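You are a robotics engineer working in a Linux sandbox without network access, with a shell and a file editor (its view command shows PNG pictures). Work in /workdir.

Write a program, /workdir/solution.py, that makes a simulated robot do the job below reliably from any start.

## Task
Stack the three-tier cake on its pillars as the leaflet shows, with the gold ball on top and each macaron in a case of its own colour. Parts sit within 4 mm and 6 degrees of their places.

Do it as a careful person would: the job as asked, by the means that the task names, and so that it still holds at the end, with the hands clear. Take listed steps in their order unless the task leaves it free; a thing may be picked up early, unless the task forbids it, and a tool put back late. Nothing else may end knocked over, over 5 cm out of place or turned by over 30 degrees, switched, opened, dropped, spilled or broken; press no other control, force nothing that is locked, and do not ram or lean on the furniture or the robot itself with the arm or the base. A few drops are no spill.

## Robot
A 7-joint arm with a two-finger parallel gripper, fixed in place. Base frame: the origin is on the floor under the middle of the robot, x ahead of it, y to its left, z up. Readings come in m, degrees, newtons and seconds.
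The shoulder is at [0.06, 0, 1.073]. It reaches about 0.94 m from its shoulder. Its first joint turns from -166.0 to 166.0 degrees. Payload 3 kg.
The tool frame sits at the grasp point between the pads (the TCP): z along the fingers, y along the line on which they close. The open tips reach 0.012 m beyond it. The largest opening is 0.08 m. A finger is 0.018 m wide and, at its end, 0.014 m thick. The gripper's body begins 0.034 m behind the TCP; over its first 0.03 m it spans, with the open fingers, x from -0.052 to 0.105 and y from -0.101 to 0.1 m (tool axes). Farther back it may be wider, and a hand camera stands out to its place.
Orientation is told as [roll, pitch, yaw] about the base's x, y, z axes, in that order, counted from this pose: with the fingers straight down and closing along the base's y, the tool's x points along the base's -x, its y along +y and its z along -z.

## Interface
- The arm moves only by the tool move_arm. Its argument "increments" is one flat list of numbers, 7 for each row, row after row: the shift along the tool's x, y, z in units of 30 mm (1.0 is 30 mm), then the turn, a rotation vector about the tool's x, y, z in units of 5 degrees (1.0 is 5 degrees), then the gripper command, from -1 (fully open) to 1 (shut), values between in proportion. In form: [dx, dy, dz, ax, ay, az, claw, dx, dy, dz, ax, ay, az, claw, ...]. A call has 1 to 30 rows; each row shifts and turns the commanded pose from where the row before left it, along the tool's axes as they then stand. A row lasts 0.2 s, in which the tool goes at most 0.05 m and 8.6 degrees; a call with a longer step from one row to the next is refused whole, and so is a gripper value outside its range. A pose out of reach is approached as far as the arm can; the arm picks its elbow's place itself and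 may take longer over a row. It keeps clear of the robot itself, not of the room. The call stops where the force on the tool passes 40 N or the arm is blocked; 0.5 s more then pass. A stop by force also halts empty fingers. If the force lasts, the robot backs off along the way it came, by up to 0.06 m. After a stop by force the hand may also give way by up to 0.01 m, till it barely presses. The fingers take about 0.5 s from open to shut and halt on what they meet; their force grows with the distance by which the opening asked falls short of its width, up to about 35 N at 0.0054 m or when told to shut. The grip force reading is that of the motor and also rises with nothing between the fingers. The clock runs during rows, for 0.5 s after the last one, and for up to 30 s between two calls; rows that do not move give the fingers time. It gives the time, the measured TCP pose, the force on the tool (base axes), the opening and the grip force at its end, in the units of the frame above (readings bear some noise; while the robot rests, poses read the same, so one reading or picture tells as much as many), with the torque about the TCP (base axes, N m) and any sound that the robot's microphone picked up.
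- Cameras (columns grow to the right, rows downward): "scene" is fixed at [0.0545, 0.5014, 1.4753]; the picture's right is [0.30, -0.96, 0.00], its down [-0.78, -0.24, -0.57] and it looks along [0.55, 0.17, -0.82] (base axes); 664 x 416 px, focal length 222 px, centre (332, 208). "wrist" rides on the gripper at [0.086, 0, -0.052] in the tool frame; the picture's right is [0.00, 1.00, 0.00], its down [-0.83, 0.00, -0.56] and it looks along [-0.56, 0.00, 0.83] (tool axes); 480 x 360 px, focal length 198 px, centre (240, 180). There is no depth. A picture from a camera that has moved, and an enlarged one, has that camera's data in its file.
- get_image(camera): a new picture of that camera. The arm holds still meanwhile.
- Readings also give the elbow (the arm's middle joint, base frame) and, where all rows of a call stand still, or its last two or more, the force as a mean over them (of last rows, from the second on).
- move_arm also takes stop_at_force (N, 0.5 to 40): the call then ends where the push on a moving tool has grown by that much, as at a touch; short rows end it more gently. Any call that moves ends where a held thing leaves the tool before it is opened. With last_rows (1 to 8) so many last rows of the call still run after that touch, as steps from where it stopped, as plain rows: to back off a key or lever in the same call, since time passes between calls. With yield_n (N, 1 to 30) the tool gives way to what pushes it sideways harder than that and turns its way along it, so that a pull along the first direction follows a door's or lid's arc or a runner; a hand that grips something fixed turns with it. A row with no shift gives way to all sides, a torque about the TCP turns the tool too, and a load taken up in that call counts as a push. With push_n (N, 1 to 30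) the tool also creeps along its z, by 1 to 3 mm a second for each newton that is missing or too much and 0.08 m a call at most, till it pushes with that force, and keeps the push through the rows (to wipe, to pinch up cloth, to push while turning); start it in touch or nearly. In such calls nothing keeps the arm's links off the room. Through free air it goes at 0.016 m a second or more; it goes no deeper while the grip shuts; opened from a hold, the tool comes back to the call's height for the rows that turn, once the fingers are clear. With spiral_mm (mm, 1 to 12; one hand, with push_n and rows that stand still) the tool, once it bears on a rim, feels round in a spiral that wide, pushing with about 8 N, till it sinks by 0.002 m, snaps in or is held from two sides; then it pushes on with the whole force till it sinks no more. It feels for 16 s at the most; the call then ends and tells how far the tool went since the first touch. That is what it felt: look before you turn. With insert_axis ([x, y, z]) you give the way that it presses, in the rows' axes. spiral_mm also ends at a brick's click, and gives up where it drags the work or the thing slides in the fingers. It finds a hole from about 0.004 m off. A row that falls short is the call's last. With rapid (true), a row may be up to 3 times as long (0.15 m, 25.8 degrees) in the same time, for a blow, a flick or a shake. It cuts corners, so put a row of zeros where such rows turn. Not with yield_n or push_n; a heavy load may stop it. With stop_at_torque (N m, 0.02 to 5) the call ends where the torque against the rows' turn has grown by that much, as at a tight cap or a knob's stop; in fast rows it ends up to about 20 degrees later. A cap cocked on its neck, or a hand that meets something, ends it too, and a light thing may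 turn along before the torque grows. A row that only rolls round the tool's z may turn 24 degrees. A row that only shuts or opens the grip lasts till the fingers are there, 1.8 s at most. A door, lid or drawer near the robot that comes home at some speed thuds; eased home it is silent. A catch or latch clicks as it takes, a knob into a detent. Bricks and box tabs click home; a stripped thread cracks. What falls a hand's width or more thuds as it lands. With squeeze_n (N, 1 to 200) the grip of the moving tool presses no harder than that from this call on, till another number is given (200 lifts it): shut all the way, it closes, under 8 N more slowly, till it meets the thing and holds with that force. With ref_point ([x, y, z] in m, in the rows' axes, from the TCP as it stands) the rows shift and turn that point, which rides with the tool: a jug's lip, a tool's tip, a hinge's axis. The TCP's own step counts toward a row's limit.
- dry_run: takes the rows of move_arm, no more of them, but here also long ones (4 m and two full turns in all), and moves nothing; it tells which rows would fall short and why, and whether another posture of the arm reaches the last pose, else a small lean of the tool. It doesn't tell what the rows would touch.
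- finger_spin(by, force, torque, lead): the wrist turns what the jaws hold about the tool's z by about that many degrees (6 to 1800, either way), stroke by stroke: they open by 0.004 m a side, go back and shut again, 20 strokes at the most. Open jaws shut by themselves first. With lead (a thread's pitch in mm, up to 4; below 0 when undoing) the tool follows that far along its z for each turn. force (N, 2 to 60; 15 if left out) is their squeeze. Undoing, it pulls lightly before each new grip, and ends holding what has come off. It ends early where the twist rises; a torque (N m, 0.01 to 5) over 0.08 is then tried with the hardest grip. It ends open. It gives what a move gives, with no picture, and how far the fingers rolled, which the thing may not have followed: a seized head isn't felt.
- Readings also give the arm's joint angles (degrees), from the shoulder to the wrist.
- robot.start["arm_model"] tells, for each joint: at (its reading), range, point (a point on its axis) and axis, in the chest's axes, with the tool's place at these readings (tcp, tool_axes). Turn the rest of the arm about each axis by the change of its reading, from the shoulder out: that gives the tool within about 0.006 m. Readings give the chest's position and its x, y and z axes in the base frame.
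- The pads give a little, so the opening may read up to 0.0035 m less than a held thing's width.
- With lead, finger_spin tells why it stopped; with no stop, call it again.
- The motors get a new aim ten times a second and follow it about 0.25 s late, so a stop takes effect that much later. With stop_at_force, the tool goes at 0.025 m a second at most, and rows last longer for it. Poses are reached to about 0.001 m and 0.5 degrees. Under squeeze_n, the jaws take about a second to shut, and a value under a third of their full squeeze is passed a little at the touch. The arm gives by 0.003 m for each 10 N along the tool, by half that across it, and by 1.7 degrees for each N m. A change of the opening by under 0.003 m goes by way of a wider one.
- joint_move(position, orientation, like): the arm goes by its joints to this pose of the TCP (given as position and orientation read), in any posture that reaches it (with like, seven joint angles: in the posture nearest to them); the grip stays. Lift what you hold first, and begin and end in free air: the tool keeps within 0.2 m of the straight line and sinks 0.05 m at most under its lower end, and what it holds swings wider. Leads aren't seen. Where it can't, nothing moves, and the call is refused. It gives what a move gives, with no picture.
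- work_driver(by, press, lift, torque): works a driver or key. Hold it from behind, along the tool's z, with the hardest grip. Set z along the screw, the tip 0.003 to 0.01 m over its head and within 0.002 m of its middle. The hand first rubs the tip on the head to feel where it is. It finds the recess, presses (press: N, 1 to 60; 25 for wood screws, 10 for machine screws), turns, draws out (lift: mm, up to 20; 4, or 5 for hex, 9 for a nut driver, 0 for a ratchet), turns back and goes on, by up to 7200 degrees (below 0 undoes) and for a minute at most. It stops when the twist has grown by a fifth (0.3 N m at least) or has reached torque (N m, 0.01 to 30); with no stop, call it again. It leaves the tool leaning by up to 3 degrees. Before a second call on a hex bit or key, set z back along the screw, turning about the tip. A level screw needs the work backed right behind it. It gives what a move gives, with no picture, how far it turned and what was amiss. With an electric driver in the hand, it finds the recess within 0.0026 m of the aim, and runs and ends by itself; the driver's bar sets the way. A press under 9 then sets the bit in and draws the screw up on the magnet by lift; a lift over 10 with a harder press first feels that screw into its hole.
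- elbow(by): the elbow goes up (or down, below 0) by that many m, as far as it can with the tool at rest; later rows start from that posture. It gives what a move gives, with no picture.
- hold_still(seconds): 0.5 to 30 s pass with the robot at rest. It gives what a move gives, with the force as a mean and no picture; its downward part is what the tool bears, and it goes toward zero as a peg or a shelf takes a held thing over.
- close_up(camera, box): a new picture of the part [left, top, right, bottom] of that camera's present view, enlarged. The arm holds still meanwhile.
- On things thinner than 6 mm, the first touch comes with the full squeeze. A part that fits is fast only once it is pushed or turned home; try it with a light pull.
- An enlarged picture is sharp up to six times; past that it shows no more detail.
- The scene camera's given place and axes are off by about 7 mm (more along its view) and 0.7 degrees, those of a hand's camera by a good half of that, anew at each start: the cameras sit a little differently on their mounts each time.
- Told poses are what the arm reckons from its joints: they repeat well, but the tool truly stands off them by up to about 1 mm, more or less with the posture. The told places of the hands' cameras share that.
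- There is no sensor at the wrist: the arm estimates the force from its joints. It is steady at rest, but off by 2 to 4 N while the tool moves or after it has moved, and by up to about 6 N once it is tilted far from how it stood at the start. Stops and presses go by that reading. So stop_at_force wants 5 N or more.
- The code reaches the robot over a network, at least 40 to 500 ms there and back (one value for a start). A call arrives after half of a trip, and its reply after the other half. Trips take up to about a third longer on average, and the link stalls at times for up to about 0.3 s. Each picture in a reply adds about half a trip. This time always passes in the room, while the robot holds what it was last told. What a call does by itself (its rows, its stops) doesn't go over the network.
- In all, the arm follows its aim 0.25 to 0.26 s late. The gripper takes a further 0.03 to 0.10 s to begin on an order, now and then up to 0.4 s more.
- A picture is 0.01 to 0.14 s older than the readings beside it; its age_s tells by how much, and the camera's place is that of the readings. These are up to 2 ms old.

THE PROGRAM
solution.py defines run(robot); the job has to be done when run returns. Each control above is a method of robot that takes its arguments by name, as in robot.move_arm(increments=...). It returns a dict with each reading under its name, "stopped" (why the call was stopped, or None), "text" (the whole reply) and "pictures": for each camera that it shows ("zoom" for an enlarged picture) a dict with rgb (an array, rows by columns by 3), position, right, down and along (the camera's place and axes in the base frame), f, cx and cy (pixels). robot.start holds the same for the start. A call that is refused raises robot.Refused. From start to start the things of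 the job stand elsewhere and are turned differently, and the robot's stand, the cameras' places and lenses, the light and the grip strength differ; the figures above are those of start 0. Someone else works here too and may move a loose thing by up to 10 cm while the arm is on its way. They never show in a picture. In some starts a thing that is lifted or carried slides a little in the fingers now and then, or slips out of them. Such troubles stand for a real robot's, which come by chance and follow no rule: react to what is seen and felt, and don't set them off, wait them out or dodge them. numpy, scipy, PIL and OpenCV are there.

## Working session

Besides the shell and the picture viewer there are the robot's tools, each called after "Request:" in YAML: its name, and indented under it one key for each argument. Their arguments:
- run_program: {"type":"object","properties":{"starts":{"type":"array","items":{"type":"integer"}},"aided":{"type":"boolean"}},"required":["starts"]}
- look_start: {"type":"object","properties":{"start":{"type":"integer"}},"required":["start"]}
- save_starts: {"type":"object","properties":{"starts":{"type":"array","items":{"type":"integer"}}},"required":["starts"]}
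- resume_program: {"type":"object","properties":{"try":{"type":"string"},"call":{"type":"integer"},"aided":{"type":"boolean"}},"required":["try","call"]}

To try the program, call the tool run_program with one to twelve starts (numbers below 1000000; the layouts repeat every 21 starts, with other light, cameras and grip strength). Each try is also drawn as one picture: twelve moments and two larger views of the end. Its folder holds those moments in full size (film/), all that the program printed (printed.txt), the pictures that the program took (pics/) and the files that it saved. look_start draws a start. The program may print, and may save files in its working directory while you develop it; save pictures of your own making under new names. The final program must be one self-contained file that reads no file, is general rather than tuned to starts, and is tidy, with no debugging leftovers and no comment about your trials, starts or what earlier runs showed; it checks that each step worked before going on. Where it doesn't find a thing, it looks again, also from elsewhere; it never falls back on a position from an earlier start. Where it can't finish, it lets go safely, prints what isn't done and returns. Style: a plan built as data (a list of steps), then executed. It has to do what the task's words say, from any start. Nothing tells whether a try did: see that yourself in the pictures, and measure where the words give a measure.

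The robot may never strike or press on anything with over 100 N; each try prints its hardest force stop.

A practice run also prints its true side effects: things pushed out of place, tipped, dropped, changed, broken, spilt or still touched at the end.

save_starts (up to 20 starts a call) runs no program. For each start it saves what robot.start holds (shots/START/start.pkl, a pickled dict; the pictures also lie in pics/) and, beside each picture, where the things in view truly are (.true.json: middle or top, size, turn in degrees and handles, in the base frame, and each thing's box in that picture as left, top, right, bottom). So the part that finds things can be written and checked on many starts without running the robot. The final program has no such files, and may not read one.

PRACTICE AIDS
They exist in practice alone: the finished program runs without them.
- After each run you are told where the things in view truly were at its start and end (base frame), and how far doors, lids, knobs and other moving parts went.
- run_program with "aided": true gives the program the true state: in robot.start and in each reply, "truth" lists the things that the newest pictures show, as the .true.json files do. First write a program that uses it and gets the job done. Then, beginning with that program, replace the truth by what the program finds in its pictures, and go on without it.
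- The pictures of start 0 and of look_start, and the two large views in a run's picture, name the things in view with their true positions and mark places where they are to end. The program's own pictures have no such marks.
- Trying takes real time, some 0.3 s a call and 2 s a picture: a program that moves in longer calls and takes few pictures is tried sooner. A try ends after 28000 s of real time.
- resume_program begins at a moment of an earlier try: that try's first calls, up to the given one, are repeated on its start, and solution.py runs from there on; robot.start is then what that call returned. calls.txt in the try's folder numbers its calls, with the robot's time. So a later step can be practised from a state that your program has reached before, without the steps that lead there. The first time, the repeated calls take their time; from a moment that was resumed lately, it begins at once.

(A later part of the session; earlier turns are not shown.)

View /tmp/m.png

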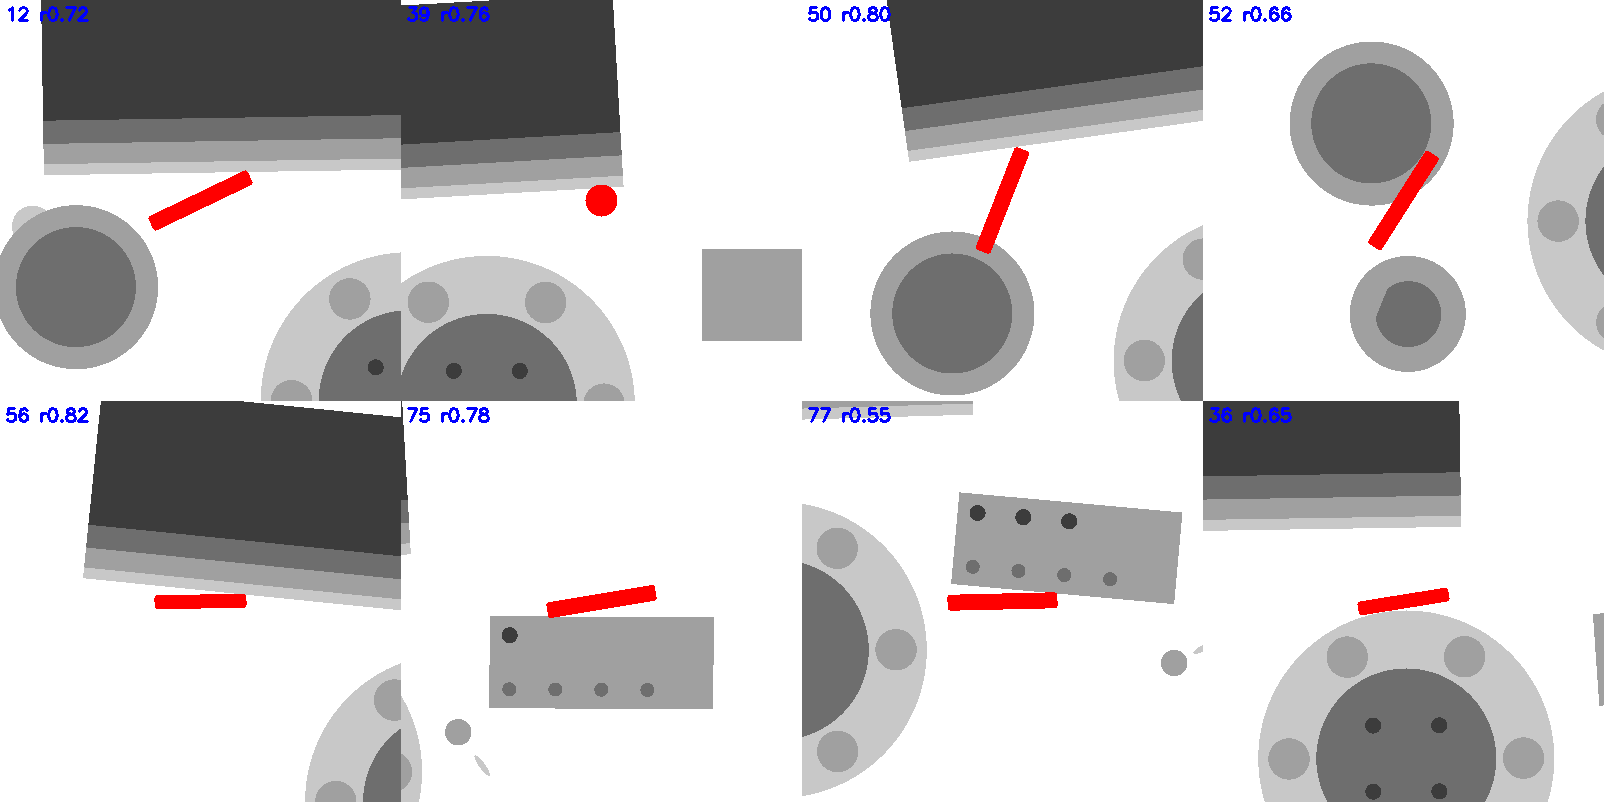

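```bash
cd /workdir; ls; ls src dev; wc -l src/*; diff -r /tmp/src_030 src
```

```text
__pycache__
dev
pics
runs
shots
solution.py
src
start0
dev:
a_pole.py
ba.py
balldata.py
base.py
build.sh
cals.pkl
collect.py
dims.py
dims2.py
droppose.pkl
drops.py
ed.py
mont.py
off.py
sidedata.py
stats.py
t_ballheld.py
t_brink.py
t_cal.py
t_case.py
t_grips.py
t_held.py
t_note.py
t_plan.py
t_plan2.py
t_plan3.py
t_shove.py
t_stick.py
t_stray.py
t_tint.py
trailer.py
util.py
v.py
v_shove.py
v_stray.py
x_cam.py
x_carry.py
x_drop.py
x_elbow.py
x_pole.py
x_stand.py
x_tiers.py

src:
10_head.py
15_solids.py
20_vision.py
25_models.py
30_motion.py
40_find.py
50_scene.py
60_hand.py
70_job.py
   176 src/10_head.py
    77 src/15_solids.py
   298 src/20_vision.py
   410 src/25_models.py
   185 src/30_motion.py
   274 src/40_find.py
   178 src/50_scene.py
   198 src/60_hand.py
   551 src/70_job.py
  2347 total
diff -r /tmp/src_030/25_models.py src/25_models.py
60a61,75
>     def backs(self, pose, way):
>         """Where a finger may meet the part to push it one way, and the directions that it faces there."""
>         return [(pose(self.middle) - self.width / 2 * way, way)]
> 
>     def sliding_grips(self, start, place, outward):
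>         """The shut fingers behind the part, upright or leaning."""
>         grips, backs = [], self.backs(start, unit(place.p - start.p))
>         for (point, facing), side, pitch in itertools.product(backs, range(0, 360, 90), (0, -12, -24, 15, 30, 45, 60)):
>             axes = hand_axes(bearing(facing) + side, pitch)
>             tips = finger_skin(0.0)[:24] @ axes.T
>             centre = flat(tips.mean(axis=0))
>             front = centre + ((tips - centre) @ facing).max() * facing + (tips[:, 2].min() + 0.005) * Z
>             grips.append(Grip(Pose(point - front, axes), 0.0, 0.0, 0.0, 0, -0.004 * facing).moved(start.inverse))
>         return [grip for grip in grips if clearance(grip.pose.shifted(grip.lead_in)(finger_skin(0.0)), self.solids(Pose())) > 0.002]
> 
124c139,140
<         self.spare_grips = [self.shallow_grip(share * length, pitch) for share in (0.25, 0.5, 0.75) for pitch in (-90, -75, -60, -45, 65)]
---
>         self.spare_grips = [self.shallow_grip(share * length, pitch) for share in (0.1, 0.25, 0.5, 0.75, 0.9)
>                             for pitch in (-90, -75, -60, -45, 75, 65, 55)]
127a144,152
> 
>     def backs(self, pose, way):
>         """A lying pillar is pushed at its end, with the finger set off from any wall beside it, or on its side."""
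>         along = np.sign(pose.axis @ way) * pose.axis
>         across = unit(np.cross(Z, along))
>         if way @ along > 0.85:
>             return [(pose(self.middle) - self.length / 2 * along + aside * across, unit(flat(along))) for aside in span(0.01, 0.0045)]
>         across *= np.sign(way @ across)
>         return [(pose(share * self.length * Z) - self.radius * across, across) for share in (0.5, 0.2, 0.8) if way @ across > 0.85]
diff -r /tmp/src_030/70_job.py src/70_job.py
209,210d208
<         if not grips:
<             raise Trouble("the fingers have no room round it")
327,328c325,342
<         self.pick_up(thing, view, self.choose_grips(thing, shape.spare_grips, places))
<         self.put_down(places)
---
>         if grips := self.choose_grips(thing, shape.spare_grips, places):
>             self.pick_up(thing, view, grips)
>             self.put_down(places)
>         else:
>             self.shove(thing, view)
> 
>     def shove(self, thing, view):
>         """Pushes a part that the fingers can't get round toward the open counter."""
>         scene, solids, shape = self.scene, self.scene.solids(thing), thing.shape
>         shifts = np.vstack([circle(length, 0.0, 36) for length in (0.02, 0.04, 0.07)])
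>         room = clearance(thing.pose(shape.skin) + np.linspace(0, shifts, 8, axis=1)[:, :, None], solids)
>         free = (room.min(axis=1) > min(room[0, 0], 0.004) - 0.002) & (scene.inland(thing.middle + shifts) > min(scene.inland(thing.middle), 0.1))
>         openness = clearance(thing.pose(shape.middle + np.outer(shape.core, Z))[:, None] + shifts[:, None, None], solids, 0.1).mean(axis=1)
>         costs = np.where(free, 10 * np.linalg.norm(thing.middle + shifts - SHOULDER, axis=1) - 150 * openness, np.inf)
>         plans = [] if thing.may_stand_in_hole else self.slides(thing, [thing.pose.shifted(shift) for shift in shifts], costs, solids)
>         if not plans:
>             raise Trouble("the fingers have no room round it")
>         self.push(thing, view, *plans[0])
331c345
<         """Pairs of a place and the best grip that slides a tier there past the solids, the best first."""
---
>         """Pairs of a place and the best grip that slides a part there past the solids, the best first."""
335,339c349,353
<             grips = thing.shape.sliding_grips(thing.pose, places[k], -self.scene.front.R[:, 1])
<             efforts = [grip.risk + self.hand.rate([thing.pose @ grip.pose.shifted(grip.lead_in)] + [stage @ grip.pose for stage in stages],
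<                                                   grip.opening, solids).max() for grip in grips]
<             plans += [(places[k], grips[best]) for best in cheapest(efforts, 1)]
<             totals += [costs[k] + efforts[best] for best in cheapest(efforts, 1)]
---
>             if grips := thing.shape.sliding_grips(thing.pose, places[k], -self.scene.front.R[:, 1]):
>                 hands = [thing.pose @ grip.pose.shifted(grip.lead_in) for grip in grips] + [stage @ grip.pose for stage in stages for grip in grips]
>                 efforts = self.hand.rate(hands, grips[0].opening, solids).reshape(-1, len(grips)).max(axis=0) + [grip.risk for grip in grips]
>                 plans += [(places[k], grips[best]) for best in cheapest(efforts, 1)]
>                 totals += [costs[k] + efforts[best] for best in cheapest(efforts, 1)]
```

```bash
cd /workdir; cat src/70_job.py
```

```text
# -------------------------------------------------------------------------------------------- plan

@dataclass(frozen=True)
class Step:
    """Put a part on a tier: its seat is in that tier's frame, and it sinks into the seat by the depth."""
    label: str
    shape: Shape
    base: Tier
    seat: Pose
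    depth: float


def make_plan(cases):
    """The leaflet's steps in their order; the sockets far from the robot are filled first."""
    def storey(base, pillar, tier):
        pillars = [Step(f"{pillar.name} {k} into the {base.name}", pillar, base, base.socket_floors[socket], base.socket_depth)
                   for k, socket in enumerate((0, 1, 3, 2), 1)]
        height = base.height - base.socket_depth + pillar.length - tier.CUP_DEPTH
        return pillars + [Step(f"{tier.name} onto the {pillar.name}s", tier, base, Pose(height * Z), tier.CUP_DEPTH)]

    return [
        *(Step(f"{colour} macaron into case {k}", MACARONS[colour], BOTTOM, Pose(place), BOTTOM.CASE_DEPTH)
          for k, (colour, place) in enumerate(cases, 1)),
        *storey(BOTTOM, LONG, MIDDLE),
        *storey(MIDDLE, SHORT, TOP),
        Step("gold ball into the top tier", BALL, TOP, TOP.socket_floors[0], TOP.socket_depth),
    ]


# --------------------------------------------------------------------------------------------- job

class Job:
    ATTEMPTS, SEARCHES = 8, 3
    SURVEY = [(0.0, -0.05, 0.08, 36), (0.2, -0.02, 0.08, 36), (0.28, 0.0, 0.0, 18), (0.1, 0.08, 0.0, 18),
              (-0.1, 0.08, 0.0, 18), (-0.27, 0.1, 0.0, 18), (-0.38, -0.08, 0.0, 18)]
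    NUDGES = 1e-3 * np.array([(0, 0, 0), (2, 0, 0), (-2, 0, 0), (0, 2, 0), (0, -2, 0), (4, 0, 0), (-4, 0, 0)])

    def __init__(self, robot):
        self.robot, self.scene = robot, Scene(robot.start)
        self.hand = Hand(robot, self.scene)
        self.arm, self.failures = self.hand.arm, 0
        self.taken_from = self.held_in_view = None

    def seat(self, step):
        return self.scene.tier(step.base).pose @ step.seat

    # Finding things

    def cake_guesses(self):
        for picture in self.robot.start["pictures"].values():
            yield from spot_cake(View(picture, Lens(np.median(picture["rgb"].reshape(-1, 3), axis=0))), self.scene.counter)
        for direction in (0, 45, 90, -45, -90):
            yield from spot_cake(self.hand.view_from_above(SHOULDER + 0.5 * heading(direction)), self.scene.counter)

    def find_cake(self):
        """The bottom tier's rough pose, with its first socket the farthest, and an enlarged view of it from above."""
        for guess in self.cake_guesses():
            view = self.hand.view_from_above(guess)
            for centre in spot_cake(view, self.scene.counter):
                self.hand.lens.white = counter_colour(view, centre)
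                view = self.hand.close_up(Thing(BOTTOM, Pose(centre)))
                for pose in spot_sockets(BOTTOM, view, Map(centre + BOTTOM.height * Z, 0.12, 0.001), 0.25):
                    return max(BOTTOM.variants(pose), key=lambda variant: apart(variant(X), SHOULDER)), view
        raise Trouble("the bottom tier isn't in sight")

    def socket_views(self, cake):
        views = []
        for side, pitch, back, height in ((0, 30, 0.0, 0.26), (0, -12, 0.22, 0.26), (0, 0, 0.09, 0.125), (-85, 10, 0.1, 0.26),
                                          (-85, 0, 0.08, 0.125), (90, 10, 0.1, 0.26), (90, 0, 0.08, 0.125), (170, 0, 0.12, 0.2)):
            yaw = azimuth(cake.p) + side
            with suppress(NoWay):
                self.hand.travel(camera_at(cake((BOTTOM.height + height) * Z) - back * heading(yaw), hand_axes(yaw, pitch)))
                views.append(self.hand.close_up(Thing(SOCKETS, cake)))
        return views

    def survey(self):
        """Calibrates the camera and notes what stands where."""
        scene, self.hand.lens.mount = self.scene, Pose()
        cake, overhead = self.find_cake()
        scene.built = [Thing(BOTTOM, cake)]
        scene.built[0].pose = calibrate(self.hand.lens, self.socket_views(cake), cake)
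        scene.counter, scene.cases = scene.cake.p[2], read_cases(overhead, scene.cake)
        outward, height = heading(azimuth(scene.cake.p)), 0.46 - 0.03 * (self.failures % 3)
        views = [self.hand.view_from_above(scene.cake.p + left * np.cross(Z, outward) + beyond * outward, height - drop, pitch)
                 for left, beyond, drop, pitch in self.SURVEY]
        leaflet = find_leaflet(views, scene.cake)
        scene.fixtures = LEAFLET.solids(leaflet) if leaflet else []
        for view in views:
            scene.note_rack(view)
        scene.note_edges(views)
        for view in views:
            scene.note(view)

    def search(self, shape):
        """Looks over the counter, beginning under the hand, till all parts of a shape are accounted for."""
        scene, here = self.scene, flat(self.arm.pose.p) + self.scene.counter * Z
        for point in [here] + sorted(scene.districts(), key=lambda district: apart(district, here)):
            if not scene.missing(shape):
                return
            views = []
            for offset in 0.12 * heading(azimuth(point) + np.array([60, 180, 300]) + 40 * self.failures):
                with suppress(NoWay):
                    views.append(self.hand.view_from_above(point + offset, 0.42))
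                    scene.note(views[-1])
            for thing in scene.strays(shape, views, point) if scene.missing(shape) and len(views) > 1 else []:
                if scene.missing(shape):
                    scene.loose.append(thing)
                    self.examine(thing)

    def examine(self, thing):
        """Measures a part in an odd pose from two sides and gives the last view, or forgets it if it isn't there."""
        views, solids = [], self.scene.solids(thing)
        with suppress(NoWay):
            for slant in (18.0, 35.0):
                self.hand.look_at(thing, 0.16 + thing.shape.size, slant, views[-1].pose.p if views else None)
                views.append(self.hand.close_up(thing, 0.04))
            pose, support = measure_stray(thing.shape, views, thing.pose, solids, 3)
            above_counter = pose(thing.shape.skin)[:, 2].min() > self.scene.counter - 0.005
            if support > thing.shape.sure and above_counter and self.scene.admit(thing, pose, views):
                return views[-1]
        self.scene.forget(thing)
        return None

    def remeasure(self, thing, views, least):
        """Corrects a loose part's pose, and tells whether the last view shows so much of it there."""
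        solids = self.scene.solids(thing)
        pose, _ = measure_loose(thing.shape, views, thing.pose, solids, 0.0045)
        _, support = Gauge(thing.shape, views[-1:], solids).fit(pose, (1, 1, 1, 1, 1, 1), (0.0012,))
        return support > least and self.scene.admit(thing, pose, views[:1])

    def locate(self, shape):
        """A part of this shape, measured from close by, and the view of it; one that lies in the way comes first."""
        scene = self.scene
        for _ in range(10):
            self.search(shape)
            if not scene.parts(shape):
                break
            guess = min(scene.parts(shape), key=lambda thing: (
                thing in scene.racked, apart(thing.middle, scene.cake.p) > BOTTOM.BOARD, apart(thing.middle, SHOULDER)))
            try:
                self.hand.look_at(guess, 0.16 + shape.size)
            except NoWay:
                scene.forget(guess)
                continue
            scene.note(self.hand.picture())
            for thing in [thing for thing in scene.parts(shape) if apart(thing.middle, guess.middle) < 0.012]:
                view = self.hand.close_up(thing)
                view = view if self.remeasure(thing, [view], shape.plain + 0.02 * self.failures) else self.examine(thing)
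                if view:
                    return thing, view
        raise Lost(f"no {shape.name} is in sight")

    def find_feet(self, thing):
        """Turns the top tier's pose to where its feet are; only low views show them."""
        views = []
        for _ in range(3):
            self.hand.look_at(thing, 0.2, 76.0, views[-1].pose.p if views else None)
            views.append(self.hand.close_up(thing))
            thing.pose, support = measure_feet(thing.shape, views, thing.pose, self.scene.solids(thing))
            if support > 0.5 and len(views) > 1:
                return
        raise Trouble("the top tier's feet aren't clear in the pictures")

    def track(self, base):
        """The pose of a tier of the cake, seen from over it; where the whole cake has been moved, that is noted."""
        solids = self.scene.solids(base) + self.hand.load.solids
        pose, support = Gauge(base.shape, [self.hand.close_up(base)], solids).fit(base.pose, (2.5, 2.5, 0.5, 0.2, 0.2, 1.0))
        if support > 0.45:
            return pose
        gauge = Gauge(BOTTOM, [self.hand.view_from_above(self.scene.cake.p, 0.42)])
        rough = gauge.changed(self.scene.cake, gauge.search(self.scene.cake, (span(120, 4), span(120, 4), [0], [0], [0], [0]), 0.004))
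        start = gauge.search(rough, (span(6, 2), span(6, 2), [0], [0], [0], span(44, 2)), 0.0015)
        pose, support = gauge.fit(rough, (10, 10, 0, 0, 0, 40), start=start)
        if support > 0.45 and apart(pose.p, self.scene.cake.p) > 0.003:
            self.scene.carry(self.scene.built, pose)
        raise Trouble(f"the {base.shape.name} isn't clear where it was")

    # Picking up

    def grip_costs(self, grips, shape, poses, solids):
        """The cost of each grip (second axis) on a part in each pose (first axis) and at each of its turns (third axis)."""
        stages = (0, 1) if any(grips[0].lead_in) else (0,)
        hands = [variant @ grip.pose.shifted(np.multiply(grip.lead_in, stage))
                 for pose in poses for grip in grips for variant in shape.variants(pose) for stage in stages]
        costs = self.hand.rate(hands, grips[0].opening, solids).reshape(len(poses), len(grips), -1, len(stages))
        return costs.max(axis=3) + [[grip.risk] for grip in grips]

    def pair_costs(self, grips, shape, poses, targets, solids):
        """Like grip_costs, with the cost of putting the part in the handiest of the targets added."""
        there = self.grip_costs(grips, shape, targets, solids).min(axis=(0, 2))
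        return self.grip_costs(grips, shape, poses, solids) + there[:, None]

    def choose_grips(self, thing, grips, targets):
        """The grips, best first, by which a part can be taken and put in one of the targets; after failures, others get their turn."""
        costs = self.pair_costs(grips, thing.shape, [thing.pose], targets, self.scene.solids(thing)).ravel()
        grips = thing.shape.all_of(grips)
        costs += 0.5 * self.hand.detour([thing.pose @ grip.pose for grip in grips])
        costs += np.random.default_rng(self.failures).uniform(0, max(self.failures - 1, 0), len(costs))
        return [grips[k] for k in cheapest(costs, 6)]

    def reach_for(self, thing, view, grips):
        """Brings the open fingers round a part in one of the grips, looking once more on the way, and gives that grip."""
        shape, arm = thing.shape, self.arm

        def before(grip, height):
            return (thing.pose @ grip.pose.shifted(grip.lead_in)).shifted(height * thing.way_out)

        grip = grips[self.hand.approach([thing.pose @ grip.pose for grip in grips], [before(grip, shape.hover) for grip in grips])]
        arm.set_opening(grip.opening, squeeze_n=200)
        if not self.remeasure(thing, [view, self.hand.close_up(thing)], 0.7 * shape.sure):
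            raise Trouble("it is no longer where it was")
        arm.move([before(grip, shape.hover)])
        arm.feel_to(before(grip, 0.0))
        if isinstance(shape, UpperTier):
            arm.move([before(grip, 0.0)], rest=2)
            if Gauge(self.hand.seen_as(shape), [self.hand.picture()]).fit(thing.pose, (1, 1, 1, 1, 1, 1), (0.0015,))[1] < 0.4:
                raise Trouble("it is no longer where it was")
            arm.feel_to(thing.pose @ grip.pose, 0.01)
        return grip

    def grasp(self, thing, view, grips):
        arm, grip = self.arm, self.reach_for(thing, view, grips)
        in_hand = Thing(thing.shape, arm.pose.inverse @ thing.pose)
        arm.squeeze(grip.squeeze)
        if not -0.006 < arm.opening - grip.width < 0.005:
            raise Trouble("the fingers didn't close on it")
        self.scene.forget(thing)
        self.hand.held, self.hand.grip, arm.held_width, self.taken_from = in_hand, grip, arm.opening, thing.pose

    def pick_up(self, thing, view, grips):
        """Takes a part and lifts it till it is clear of any hole."""
        self.grasp(thing, view, grips)
        lifts = np.outer(np.arange(0.045, 0.08, 0.01), thing.way_out)
        clear = clearance(thing.pose(thing.shape.skin) + lifts[:, None], self.scene.solids()) > 0.008
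        start = self.arm.aim
        self.arm.move([start.shifted(0.012 * thing.way_out)], 0.03)
        self.arm.move([start.shifted(lifts[clear.argmax()])], 0.06, rest=2)
        if thing.shape is BALL:
            self.measure_held()
        self.hand.come_inland()
        self.check_held()

    def measure_held(self):
        """Corrects the pose of the part in the hand; a pillar slides along its own axis, and a stick held crosswise is half hidden."""
        held, guess, view = self.hand.held, self.hand.load.pose, self.hand.close_up(self.hand.load)
        along = np.copysign(1, guess.axis @ view.tool.axis) * guess.axis if isinstance(held.shape, Pillar) else view.tool.axis
        gauge = Gauge(self.hand.seen_as(held.shape), [view], frame=swing(view.tool.axis, along) @ view.tool.R, pivot=held.pose.inverse.p)
        pose, support = gauge.fit(guess, held.shape.play)
        if held.shape is not BALL or angle_between(held.pose.axis, -Z) < 50:
            slid, slid_support = gauge.fit(gauge.hunt(guess, held.shape.slides), held.shape.play)
            if slid_support > support + 0.03 and angle_between(slid.axis, guess.axis) < 35:
                pose, support = slid, slid_support
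        pose = pose if support > 0.45 else guess
        held.pose, self.held_in_view = self.arm.pose.inverse @ pose, view.pose.inverse @ pose

    def check_held(self):
        """Measures the held part again; the ball's thin stick is only clear against the counter, so it stays where the camera had it."""
        if self.hand.held.shape is BALL:
            self.hand.held.pose = self.arm.pose.inverse @ self.hand.picture().pose @ self.held_in_view
        else:
            self.measure_held()

    # Putting down

    def hover_over(self, targets, height):
        """Takes the held part over the handiest of some poses and their turns, and gives that pose."""
        held = self.hand.held
        targets = [variant for target in targets for variant in held.shape.variants(target)]
        hands = [target @ held.pose.inverse for target in targets]
        order = cheapest(self.hand.rate(hands, self.hand.grip.release, self.scene.solids()) + 0.3 * self.hand.detour(hands), 5)
< truncated lines 272-291 >
...""Opens the fingers round the held part, draws them off, and gives the part."""
        arm, thing, grip = self.arm, self.hand.load, self.hand.grip
        self.hand.held, arm.held_width = None, 0.0
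        arm.set_opening(grip.release)
        arm.move([arm.aim.shifted(thing.pose.R @ grip.lead_in + 0.001 * Z)], 0.02)
        self.hand.rise(0.012, 0.04)
        self.hand.rise(thing.shape.hover, 0.1)
        arm.set_opening(FULL_OPENING)
        return thing

    def put_down(self, places):
        """Leaves the held part on the counter in one of the poses."""
        place = self.hover_over(places, 0.03)
        self.check_held()
        self.lower(place, 0.006)
        self.scene.loose.append(self.let_go())

    def set_aside(self):
        """Leaves the held part on a free spot of the counter, or a tier where it was taken."""
        shape = self.hand.held.shape
        rests = [spin(yaw) @ shape.resting for yaw in range(0, 360, 45)] + [Pose()] * isinstance(shape, Pillar)
        places = [Pose(spot) @ rest for spot in self.scene.free_spots(self.hand.load) for rest in rests]
        self.put_down([self.taken_from] if isinstance(shape, Tier) else places)

    # Moving parts on the counter

    def move_on_counter(self, thing, view, seat, turns, keep_off=()):
        """Puts a part down where, and turned so that, a grip that can seat it is possible."""
        shape, solids = thing.shape, self.scene.solids(thing)
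        places = [upright(spot, yaw) @ shape.resting for spot in self.scene.free_spots(thing, keep_off) for yaw in turns]
        costs = self.pair_costs(shape.grips, shape, places, [seat], solids).min(axis=(1, 2)) + np.linspace(0, 1, len(places))
        places = [places[k] @ tip for k in cheapest(costs, 8) for tip in shape.tips]
        if not places:
            raise Trouble(f"there is no room to put the {shape.name} down")
        if grips := self.choose_grips(thing, shape.spare_grips, places):
            self.pick_up(thing, view, grips)
            self.put_down(places)
        else:
            self.shove(thing, view)

    def shove(self, thing, view):
        """Pushes a part that the fingers can't get round toward the open counter."""
        scene, solids, shape = self.scene, self.scene.solids(thing), thing.shape
        shifts = np.vstack([circle(length, 0.0, 36) for length in (0.02, 0.04, 0.07)])
        room = clearance(thing.pose(shape.skin) + np.linspace(0, shifts, 8, axis=1)[:, :, None], solids)
        free = (room.min(axis=1) > min(room[0, 0], 0.004) - 0.002) & (scene.inland(thing.middle + shifts) > min(scene.inland(thing.middle), 0.1))
        openness = clearance(thing.pose(shape.middle + np.outer(shape.core, Z))[:, None] + shifts[:, None, None], solids, 0.1).mean(axis=1)
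        costs = np.where(free, 10 * np.linalg.norm(thing.middle + shifts - SHOULDER, axis=1) - 150 * openness, np.inf)
        plans = [] if thing.may_stand_in_hole else self.slides(thing, [thing.pose.shifted(shift) for shift in shifts], costs, solids)
        if not plans:
            raise Trouble("the fingers have no room round it")
        self.push(thing, view, *plans[0])

    def slides(self, thing, places, costs, solids):
        """Pairs of a place and the best grip that slides a part there past the solids, the best first."""
        plans, totals = [], []
        for k in cheapest(costs, 60):
            stages = [thing.pose.toward(places[k], share) for share in np.linspace(0, 1, 7)]
            if grips := thing.shape.sliding_grips(thing.pose, places[k], -self.scene.front.R[:, 1]):
                hands = [thing.pose @ grip.pose.shifted(grip.lead_in) for grip in grips] + [stage @ grip.pose for stage in stages for grip in grips]
                efforts = self.hand.rate(hands, grips[0].opening, solids).reshape(-1, len(grips)).max(axis=0) + [grip.risk for grip in grips]
                plans += [(places[k], grips[best]) for best in cheapest(efforts, 1)]
                totals += [costs[k] + efforts[best] for best in cheapest(efforts, 1)]
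        return [plans[k] for k in np.argsort(totals)]

    def slides_to_edge(self, thing, seat, solids):
        """Slides after which a tier overhangs the counter so that a grip can seat it, best with free counter behind and beside it."""
        scene, start, shape = self.scene, thing.pose, thing.shape
        spots = scene.front([(along, shape.tuck - 0.017, 0.0) for along in scene.front.inverse(start.p)[0] + span(0.27, 0.015)])
        spots = spots[(scene.side.inverse(spots)[:, 1] > shape.rim) & scene.can_slide(thing, spots, solids)]
        places = [upright(spot, start.yaw + by) for spot in spots for by in shape.twists]
        if not places:
            return []
        costs = self.pair_costs(shape.grips, shape, places, [seat], solids).min(axis=(1, 2))
        costs = (costs + [3 * apart(place.p, seat.p) + place.gap(start)[1] / 90 for place in places]).reshape(len(spots), -1)
        room = clearance(spots[:, None] + 0.1 * scene.front.R[:, 1] + 0.01 * Z, solids, 0.15) - shape.rim
        costs += 40 * (np.maximum(0.06 - room, 0) + np.maximum(0.13 - scene.side.inverse(spots)[:, 1], 0))[:, None]
        costs[costs > np.sort(costs, axis=1)[:, :3][:, -1:]] = np.inf
        return self.slides(thing, places, costs.ravel(), solids)

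    def slide_aside(self, thing, lane, margin, seat):
        """The best slide that takes a tier out of a lane, to a place from which it can later be got to the edge, or None."""
        scene, solids = self.scene, self.scene.solids(thing)
        spots = Map(thing.pose.p, 0.25, 0.015).points.reshape(-1, 3)
        room = clearance(spots[:, None] + 0.02 * Z, solids + lane, 0.2) - thing.shape.rim
        fit = (room > margin) & (scene.inland(spots) > 0.038) & scene.can_slide(thing, spots, solids)
        costs = (4 * np.linalg.norm(spots - thing.pose.p, axis=1) + 4 * np.linalg.norm(spots - seat.p, axis=1)
                 - 30 * np.minimum(room, 0.04) - 20 * np.minimum(scene.inland(spots), 0.07))
        plans = self.slides(thing, [upright(spot, thing.pose.yaw) for spot in spots[fit]], costs[fit], solids)
        for place, grip in plans[:8]:
            overshot = Thing(thing.shape, place.shifted(0.015 * heading(azimuth(place.p))))
            if self.slides_to_edge(overshot, seat, scene.solids(*scene.loose)):
                return place, grip
        return None

    def slide(self, thing, view, place, grip):
        """Slides a tier over the counter to a place."""
        (self.push if isinstance(thing.shape, PushedTier) else self.draw)(thing, view, place, grip)

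    def push(self, thing, view, place, grip):
        self.reach_for(thing, view, [grip])
        self.arm.touch(place @ grip.pose, 18.0)
        thing.pose = self.arm.pose @ grip.pose.inverse
        self.arm.move([self.arm.aim.shifted(thing.pose.R @ grip.lead_in)], 0.03)
        self.hand.rise(thing.shape.hover, 0.1)
        self.arm.set_opening(FULL_OPENING)

    def draw(self, thing, view, place, grip):
        self.grasp(thing, view, [grip])
        for stage in (thing.pose.toward(place, 0.7), place):
            hand = (stage @ self.hand.held.pose.inverse).p
            turned = turn(Z, stage.yaw - self.hand.load.pose.yaw) @ self.arm.aim.R
            self.arm.move([Pose([*hand[:2], self.arm.aim.p[2]], turned)], 0.05, rest=2)
            self.measure_held()
        self.scene.loose.append(self.let_go())

    def lanes(self, thing, seat):
        """For each of some slides to the counter's edge past the fixed things, the solids that the tier and the hand sweep."""
        lanes = {}
        for place, grip in self.slides_to_edge(thing, seat, self.scene.solids(*self.scene.loose)):
            stages = [thing.pose.toward(place, share) for share in np.linspace(0, 1, 12)]
            hands = [Block(stage @ grip.pose, (-0.025, -0.1, -0.09), (0.025, 0.1, -0.03)) for stage in stages]
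            lanes.setdefault(tuple(place.p), solids_of(Thing(thing.shape, stage) for stage in stages) + hands)
        return list(lanes.values())

    def clear_way(self, thing, view, seat):
        """Moves the loose part that is most in a tier's way to the counter's edge, or the tier to where both have more room."""
        others, lanes, keep_off = [other for other in self.scene.loose if other is not thing], self.lanes(thing, seat), []
        if others and lanes:
            other, view = self.locate(min(others, key=lambda other: clearance(other.pose(other.shape.skin), lanes[0], 1.0)).shape)
            higher_seat = seat.shifted(0.1 * Z)
            if not isinstance(other.shape, Tier):
                return self.move_on_counter(other, view, higher_seat, [other.pose.yaw], lanes[0])
            for margin, lane in itertools.product((0.022, 0.012), lanes):
                if plan := self.slide_aside(other, lane, margin, higher_seat):
                    self.slide(other, view, *plan)
                    return self.locate(other.shape)
            thing, view = self.locate(thing.shape)
            keep_off = [Drum(other.pose, apart(thing.pose.p, other.pose.p) - thing.shape.rim + 0.04, 0.0, 0.04)]
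        if plan := self.slide_aside(thing, keep_off, 0.012, seat):
            return self.slide(thing, view, *plan)
        raise Trouble("it has no free way to the counter's edge")

    # Seating

    def place(self, step):
        """Puts the held part into its seat, feeling round for it if it meets an edge."""
        base, height = self.scene.tier(step.base), step.depth + step.shape.headroom
        seat = base.pose.inverse @ self.hover_over([self.seat(step)], height)
        for nudge in self.NUDGES[:step.shape.tries] @ turn(Z, bearing(self.arm.aim.R[:, 0])).T:
            self.check_held()
            target = (self.track(base) @ seat).shifted(nudge)
            if self.lower(target, step.depth):
                self.let_go()
                return
            self.arm.move([self.arm.aim.shifted(0.005 * Z), (target @ self.hand.held.pose.inverse).shifted(height * Z)], 0.06, rest=2)
        raise Trouble("it doesn't go into its seat")

    def sits(self, step, thing, distance, lean):
        """Whether a part is so near its seat; a seated ball's stick is hidden, and so is its lean."""
        off = np.linalg.norm(self.seat(step).inverse(thing.middle) - step.shape.middle)
        return off < distance and abs(wrap(thing.pose.lean, 180 if step.shape.reversible else 360)) < (45 if step.shape is BALL else lean)

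    def inspect(self, step):
        """Looks from up to three sides whether the part sits in its seat; if so, it counts as built."""
        shape, thing = step.shape, Thing(step.shape, self.seat(step))
        self.scene.loose.append(thing)
        distance, slant, margin = (0.15, 20.0, 0.04) if shape is BALL else (0.14 + shape.size, 45.0, 0.025)
        if shape is BALL:
            self.hand.look_at(thing, distance, slant)
        views, solids = [self.hand.close_up(thing, margin)], self.scene.solids(thing)
        for _ in range(2):
            self.hand.look_at(thing, distance, slant, views[-1].pose.p)
            views.append(self.hand.close_up(thing, margin))
            thing.pose, support = Gauge(shape, views, solids).fit(self.seat(step), (3, 3, 3, 3, 3, 2))
            if shape is BALL:
                thing.pose = find_stick(views, thing.pose, solids)
            if support > 0.8 * shape.sure and self.sits(step, thing, 0.0036, 5.0):
                self.scene.forget(thing)
                self.scene.built.append(thing)
                return
        raise Trouble("it doesn't sit right")

    def fetch(self, step):
        """Picks a part up in a grip that can seat it, unless it lies in its seat; where there is no such grip, it is moved first."""
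        shape, seat = step.shape, self.seat(step)
        for _ in range(6):
            thing, view = self.locate(shape)
            if shape is TOP:
                self.find_feet(thing)
            if self.sits(step, thing, 0.0028, 3.5):
                return self.scene.forget(thing)
            if grips := self.choose_grips(thing, shape.grips, [seat]):
                return self.pick_up(thing, view, grips)
            if not isinstance(shape, Tier):
                self.move_on_counter(thing, view, seat, range(0, 360, 30))
            elif plans := self.slides_to_edge(thing, seat, self.scene.solids(thing)):
                self.slide(thing, view, *plans[0])
            else:
                self.clear_way(thing, view, seat)
        raise Trouble("there is no way to grip it")

    # Carrying out the plan

    def do(self, step):
        if self.hand.held and (self.hand.held.shape is not step.shape or step.shape is BALL or self.failures % 2 == 0):
            self.set_aside()
        if not self.hand.held:
            self.fetch(step)
        if self.hand.held:
            self.place(step)
        self.inspect(step)

    def recover(self, trouble):
        """Gets the hand clear of whatever it was at."""
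        if isinstance(trouble, Slipped):
            self.hand.held, self.arm.held_width = None, 0.0
        if self.hand.held:
            self.hand.rise(0.02)
        else:
            self.arm.set_opening(self.arm.opening + 0.007)
            if angle_between(self.arm.aim.axis, -Z) > 80:
                self.arm.move([self.arm.aim @ Pose(-0.035 * Z)], 0.03)
            self.hand.rise(0.06)
            self.arm.set_opening(FULL_OPENING)
        self.hand.settle()

    def attempt(self, label, action, *arguments):
        """Tries an action till it works, and tells whether it did."""
        troubles, self.hand.barred = [], []
        while len(troubles) < self.ATTEMPTS and sum(isinstance(trouble, Lost) for trouble in troubles) < self.SEARCHES:
            self.failures = len(troubles)
            try:
                if troubles:
                    self.recover(troubles[-1])
                action(*arguments)
                return True
            except (Trouble, ValueError, self.robot.Refused) as trouble:
                print(f"{label}: {trouble}")
                troubles.append(trouble)
        with suppress(Trouble, self.robot.Refused):
            self.recover(troubles[-1])
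        return False

    def withdraw(self):
        """Puts down whatever is still held and takes the hand away from the cake."""
        if self.hand.held:
            self.set_aside()
        self.hand.travel(*(Pose(flat(SHOULDER) + 0.3 * heading(yaw) + 1.08 * Z, hand_axes(yaw)) for yaw in (0, -30, 30)))


def run(robot):
    job = Job(robot)
    plan = make_plan(job.scene.cases) if job.attempt("survey", job.survey) else None
    while plan and job.attempt(plan[0].label, job.do, plan[0]):
        plan.pop(0)
    job.attempt("withdrawing", job.withdraw)
    if plan is None:
        print("Nothing is done: the things on the counter weren't found.")
    else:
        print("Not done: " + "; ".join(step.label for step in plan) if plan else "The cake is stacked.")
```

```bash
cd /workdir; sed -n 262,300p src/70_job.py; cat src/60_hand.py
```

```text
            self.measure_held()

    # Putting down

    def hover_over(self, targets, height):
        """Takes the held part over the handiest of some poses and their turns, and gives that pose."""
        held = self.hand.held
        targets = [variant for target in targets for variant in held.shape.variants(target)]
        hands = [target @ held.pose.inverse for target in targets]
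        order = cheapest(self.hand.rate(hands, self.hand.grip.release, self.scene.solids()) + 0.3 * self.hand.detour(hands), 5)
        return targets[order[self.hand.approach([hands[k] for k in order], [hands[k].shifted(height * Z) for k in order])]]

    def lower(self, target, depth):
        """Lowers the held part till it is in the target pose or meets something, and tells whether it is there."""
        arm, shape, goal = self.arm, self.hand.held.shape, target @ self.hand.held.pose.inverse
        arm.move([goal.shifted(max(arm.aim.p[2] - goal.p[2], depth + 0.008) * Z)], 0.06)
        if arm.touch(goal.shifted((depth + 0.004) * Z), 7.0):
            return False
        if depth < 0.02:
            arm.touch(goal.shifted(-0.002 * Z), 7.0, 0.01)
            return arm.pose.p[2] - goal.p[2] < max(0.003, 0.3 * depth)
        arm.touch(goal.shifted((depth - 0.014) * Z), 7.0, 0.012)
        if arm.pose.p[2] - goal.p[2] > depth - 0.009:
            return False
        arm.set_opening(0.0, squeeze_n=4)
        arm.touch(goal, 7.0)
        return True

    def let_go(self):
        """Opens the fingers round the held part, draws them off, and gives the part."""
        arm, thing, grip = self.arm, self.hand.load, self.hand.grip
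        self.hand.held, arm.held_width = None, 0.0
        arm.set_opening(grip.release)
        arm.move([arm.aim.shifted(thing.pose.R @ grip.lead_in + 0.001 * Z)], 0.02)
        self.hand.rise(0.012, 0.04)
        self.hand.rise(thing.shape.hover, 0.1)
        arm.set_opening(FULL_OPENING)
        return thing


# -------------------------------------------------------------------------------------------- hand

class Hand:
    """Plans and makes the moves of the hand, its camera and what it holds, clear of the scene."""

    def __init__(self, robot, scene):
        self.robot, self.scene, self.arm = robot, scene, Arm(robot)
        self.lens = Lens(np.median(robot.start["pictures"]["wrist"]["rgb"].reshape(-1, 3), axis=0))
        self.held = self.grip = None
        self.barred = []

    @property
    def load(self):
        """The held part where it is now; its pose in self.held is in the tool's frame."""
        return Thing(self.held.shape, self.arm.pose @ self.held.pose)

    def skin(self):
        load = [self.held.pose(self.held.shape.skin)] if self.held else []
        return np.vstack([HAND_SKIN, finger_skin(self.arm.opening)] + load)

    def seen_as(self, shape):
        """What the hand camera sees of a part between the fingers."""
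        return Profile(shape) if isinstance(shape, UpperTier) and angle_between(self.arm.pose.axis, -Z) > 60 else shape

    def room(self, poses, skin, solids, floor=0.0):
        """How far the skin stays from the solids, and from a floor over the counter, in each pose."""
        batches = (np.array([pose(skin) for pose in poses[first:first + 500]]) for first in range(0, len(poses), 500))
        return np.concatenate([np.minimum(clearance(points, solids), self.scene.above_counter(points).min(axis=1) - floor)
                               for points in batches])

    def elbow_room(self, poses, solids):
        """How far the arm's links stay from the solids and the counter, however the elbow swivels on the way."""
        links = np.concatenate([Postures(poses, swivel).links for swivel in (-30, 0, 30)], axis=1)
        return np.minimum(clearance(links, solids, 0.12), self.scene.above_counter(links).min(axis=1)) - Postures.LINK_RADIUS

    def strain(self, poses):
        """The arm's strain in each pose; being near the scene camera adds to it."""
        postures = Postures(poses)
        return postures.strain + 2.0 * (clearance(postures.links, [self.scene.scene_camera], 0.1) < Postures.LINK_RADIUS)

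    def rate(self, poses, opening, solids):
        """The cost of working in each pose with the fingers at an opening; poses to which no way was found are barred."""
        places, axes = np.array([pose.p for pose in poses]), np.array([pose.R for pose in poses])
        costs = self.strain(poses) + np.square(np.degrees(np.arccos(np.clip(-axes[:, 2, 2], -1, 1))) / 45)
        for pose in self.barred:
            costs[(np.linalg.norm(places - pose.p, axis=1) < 0.025) & (np.linalg.norm(axes - pose.R, axis=(1, 2)) < 0.3)] = np.inf
        for gauge, least, ample in ((lambda left: self.room(left, finger_skin(opening), solids, -0.001), 0.001, 0.008),
                                    (lambda left: self.room(left, HAND_SKIN, solids), 0.003, 0.025),
                                    (lambda left: self.elbow_room(left, solids), 0.005, 0.04)):
            left = np.flatnonzero(np.isfinite(costs))
            if len(left):
                room = gauge([poses[k] for k in left])
                costs[left] += np.where(room > least, 3 * np.square(np.maximum(1 - room / ample, 0)), np.inf)
        return costs

    def detour(self, poses):
        """How long the way to each pose is, roughly."""
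        q = Postures([self.arm.aim] + poses).angles
        return np.linalg.norm([pose.p - self.arm.aim.p for pose in poses], axis=1) / 0.5 + np.abs(q[1:, 6] - q[0, 6]) / 300

    def routes(self, goal, margin):
        """Ways that clear the scene: the straight one, and the lowest ones up, across and down, some of them bowed."""
        start, skin, solids = self.arm.aim, self.skin(), self.scene.solids()

        def room(poses, floor=0.0):
            return np.minimum(self.room(poses, skin, solids, floor), self.elbow_room(poses, solids))

        def raised(end, height, pull):
            radius = apart(end.p, SHOULDER)
            outward = np.clip(radius - pull, min(radius, 0.42), max(radius, 0.68)) - radius
            return end.shifted(max(height - end.p[2], 0) * Z + outward * unit(flat(end.p - SHOULDER)))

        ends = np.minimum(room([start, goal]), margin) - 0.003
        direct = line(start, goal)
        distance, angle = start.gap(goal)
        floor, least = (0.0, ends.min()) if distance < 0.03 and angle < 15 else (0.03, margin)
        if room(direct, floor).min() > least:
            yield direct
        for pull in (0.0, 0.08, -0.06, 0.18):
            for height in np.arange(min(start.p[2], goal.p[2]), CEILING + 0.02, 0.02):
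                a, b = (raised(end, height, pull) for end in (start, goal))
                legs = line(start, a), line(a, b), line(b, goal)
                if room([a] + legs[1], 0.03).min() > margin and all(room(leg).min() > end for leg, end in zip(legs[::2], ends)):
                    yield legs[0] + legs[1] + legs[2]
                    break

    def ways(self, goals):
        """The numbers of the goals with ways to them that the arm can follow; ways that strain the wrist come last."""
        for easy, margins in ((True, (0.02, 0.008)), (False, (0.012,))):
            for (number, goal), margin in itertools.product(enumerate(goals), margins):
                for path in self.routes(goal, margin):
                    postures = Postures(path)
                    if postures.bent and np.isfinite(postures.strain).all() == easy and self.arm.can_follow(path):
                        yield number, path

    def travel(self, *goals):
        """Goes to the first of the poses to which there is a way, and gives its number."""
        found = next(self.ways(goals), None) or (self.unbend() and next(self.ways(goals), None))
        if not found:
            raise NoWay("there is no clear way to the next pose")
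        self.arm.move(found[1], self.held.shape.speed if self.held else Shape.speed, rest=2)
        self.settle()
        return found[0]

    def approach(self, poses, befores):
        """Goes to before the first of some working poses to which there is a way, and gives its number; else they are barred."""
        try:
            return self.travel(*befores)
        except NoWay:
            self.barred += poses
            raise

    def swing_to(self, goal):
        """Goes by the joints to a pose in the plain posture, if the hand sweeps through free air; tells whether it did."""
        like = Postures([goal]).angles[0]
        sweep = [self.arm.pose_at(joints) for joints in np.linspace(self.arm.joints, like, 25)]
        room = self.room(sweep, self.skin(), self.scene.solids())
        return room.min() > min(0.04, max(room[0] - 0.002, 0.015)) and self.arm.go_by_joints(goal, like)

    def unbend(self):
        """Takes the wrist out of a backward bend, from which straight ways run into its limits; tells whether it did."""
        here = self.arm.aim
        goals = [Pose(here.p + up * Z + out * heading(azimuth(here.p)), hand_axes(winding(here) + yaw))
                 for up, out, yaw in itertools.product((0.06, 0.14, 0.24), (0.0, -0.08, 0.08), (0, -40, 40))]
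        return self.arm.joints[5] < 15 and any(
            self.swing_to(goal) for goal, cost in zip(goals, self.viewing_costs(goals)) if cost < 1.0)

    def settle(self):
        """Brings the arm back to its plain posture; going by the joints does it fully, but sways the tool."""
        if self.arm.askew and (self.held or not self.swing_to(self.arm.aim)):
            self.arm.raise_elbow()

    def rise(self, height, speed=0.06):
        self.arm.move([self.arm.aim.shifted(min(height, CEILING - self.arm.aim.p[2]) * Z)], speed)

    def come_inland(self):
        """Takes a load well in from the counter's edges, as low as there is room for, so that it isn't carried high beside a drop."""
        scene, solids, skin, path = self.scene, self.scene.solids(), self.skin(), [self.arm.aim]
        while True:
            middle = path[-1](self.held.middle)
            ways = [edge.R[:, 1] for edge in (scene.front, scene.side) if edge.inverse(middle)[1] < scene.SAFE_INLAND]
            if ways and middle[2] < scene.counter + 0.14:
                ways.append(Z)
            steps = [step for step in (path[-1].shifted(0.005 * way) for way in ways) if np.isfinite(self.strain([step])[0])
                     and min(self.room([step], skin, solids)[0], self.elbow_room([step], solids)[0]) > 0.01]
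            if not steps:
                break
            path.append(steps[0])
        while len(path) > 2 and not self.arm.can_follow(path):
            path = path[:2 * len(path) // 3]
        if len(path) > 2:
            self.arm.move(path, 0.08, rest=2)

    def picture(self):
        return View(self.robot.get_image(camera="wrist")["pictures"]["wrist"], self.lens, self.arm.opening)

    def close_up(self, thing, margin=0.014):
        """An enlarged picture of the part of the view that holds a thing."""
        camera = self.arm.pose @ CAMERA @ self.lens.mount
        whole = self.robot.start["pictures"]["wrist"]
        size = np.array(whole["rgb"].shape[1::-1])
        local = camera.inverse(thing.pose(thing.shape.skin))
        pixels = np.clip(size / 2 + whole["f"] * local[:, :2] / np.maximum(local[:, 2:], 0.01), 0, size)
        border = margin * whole["f"] / max(np.median(local[:, 2]), 0.08)
        half = size / 2 * np.clip(((np.ptp(pixels, axis=0) + 2 * border) / size).max(), 1 / 6, 1)
        centre = np.clip((pixels.min(axis=0) + pixels.max(axis=0)) / 2, half, size - half)
        reply = self.robot.close_up(camera="wrist", box=[int(round(v)) for v in (*(centre - half), *(centre + half))])
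        return View(reply["pictures"]["zoom"], self.lens, self.arm.opening)

    def viewing_costs(self, poses):
        solids = self.scene.solids()
        room = np.minimum(self.room(poses, self.skin(), solids), self.elbow_room(poses, solids))
        return np.where((room > 0.022) & (np.array([pose.p[2] for pose in poses]) <= CEILING), self.strain(poses), np.inf)

    def look_at(self, thing, distance=0.22, slant=18.0, avoid=None):
        """Brings the camera to where it has a free view of a thing, if asked from another side than before."""
        point, poses, costs = thing.middle, [], []
        for side, off_axis, steeper, farther in itertools.product(range(-90, 200, 30), (12, 26, 42, 56), (-12, 0, 8), (1.0, 1.35)):
            yaw, angle = azimuth(point) + side, slant + steeper
            back = np.cos(np.radians(angle)) * Z - np.sin(np.radians(angle)) * heading(yaw)
            poses.append(camera_at(point + distance * farther * back, hand_axes(yaw, off_axis - angle)))
            costs.append(abs(steeper) * slant / 700 + farther + abs(off_axis - 26) / 50
                         + (2 * (angle_between(back, avoid - point) < 15) if avoid is not None else 0))
        costs = np.array(costs) + self.detour(poses) + self.viewing_costs(poses)
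        marks, others, order = thing.pose(thing.shape.skin[::3]), self.scene.solids(thing), cheapest(costs, 60)
        for k in order:
            costs[k] += 6 * hidden(marks, poses[k](CAMERA.p), others).mean()
        self.travel(*(poses[k] for k in sorted(order, key=costs.__getitem__)[:5]))

    def view_from_above(self, point, height=0.46, pitch=18):
        """A wide view from over a point, or from as near to it as the arm gets."""
        direction, radius = azimuth(point), np.clip(apart(point, SHOULDER), 0.3, 0.62)
        choices = np.array(list(itertools.product((0.0, -0.04, -0.08, -0.13, 0.05), (0.0, -0.04, 0.04), (0, -30, 30))))
        poses = [camera_at(flat(SHOULDER) + (radius + out) * heading(direction) + (self.scene.counter + height + up) * Z,
                           hand_axes(direction + side, pitch)) for out, up, side in choices]
        self.travel(*(poses[k] for k in cheapest(np.abs(choices) @ [30, 40, 0.05] + self.viewing_costs(poses), 5)))
        return self.picture()
```

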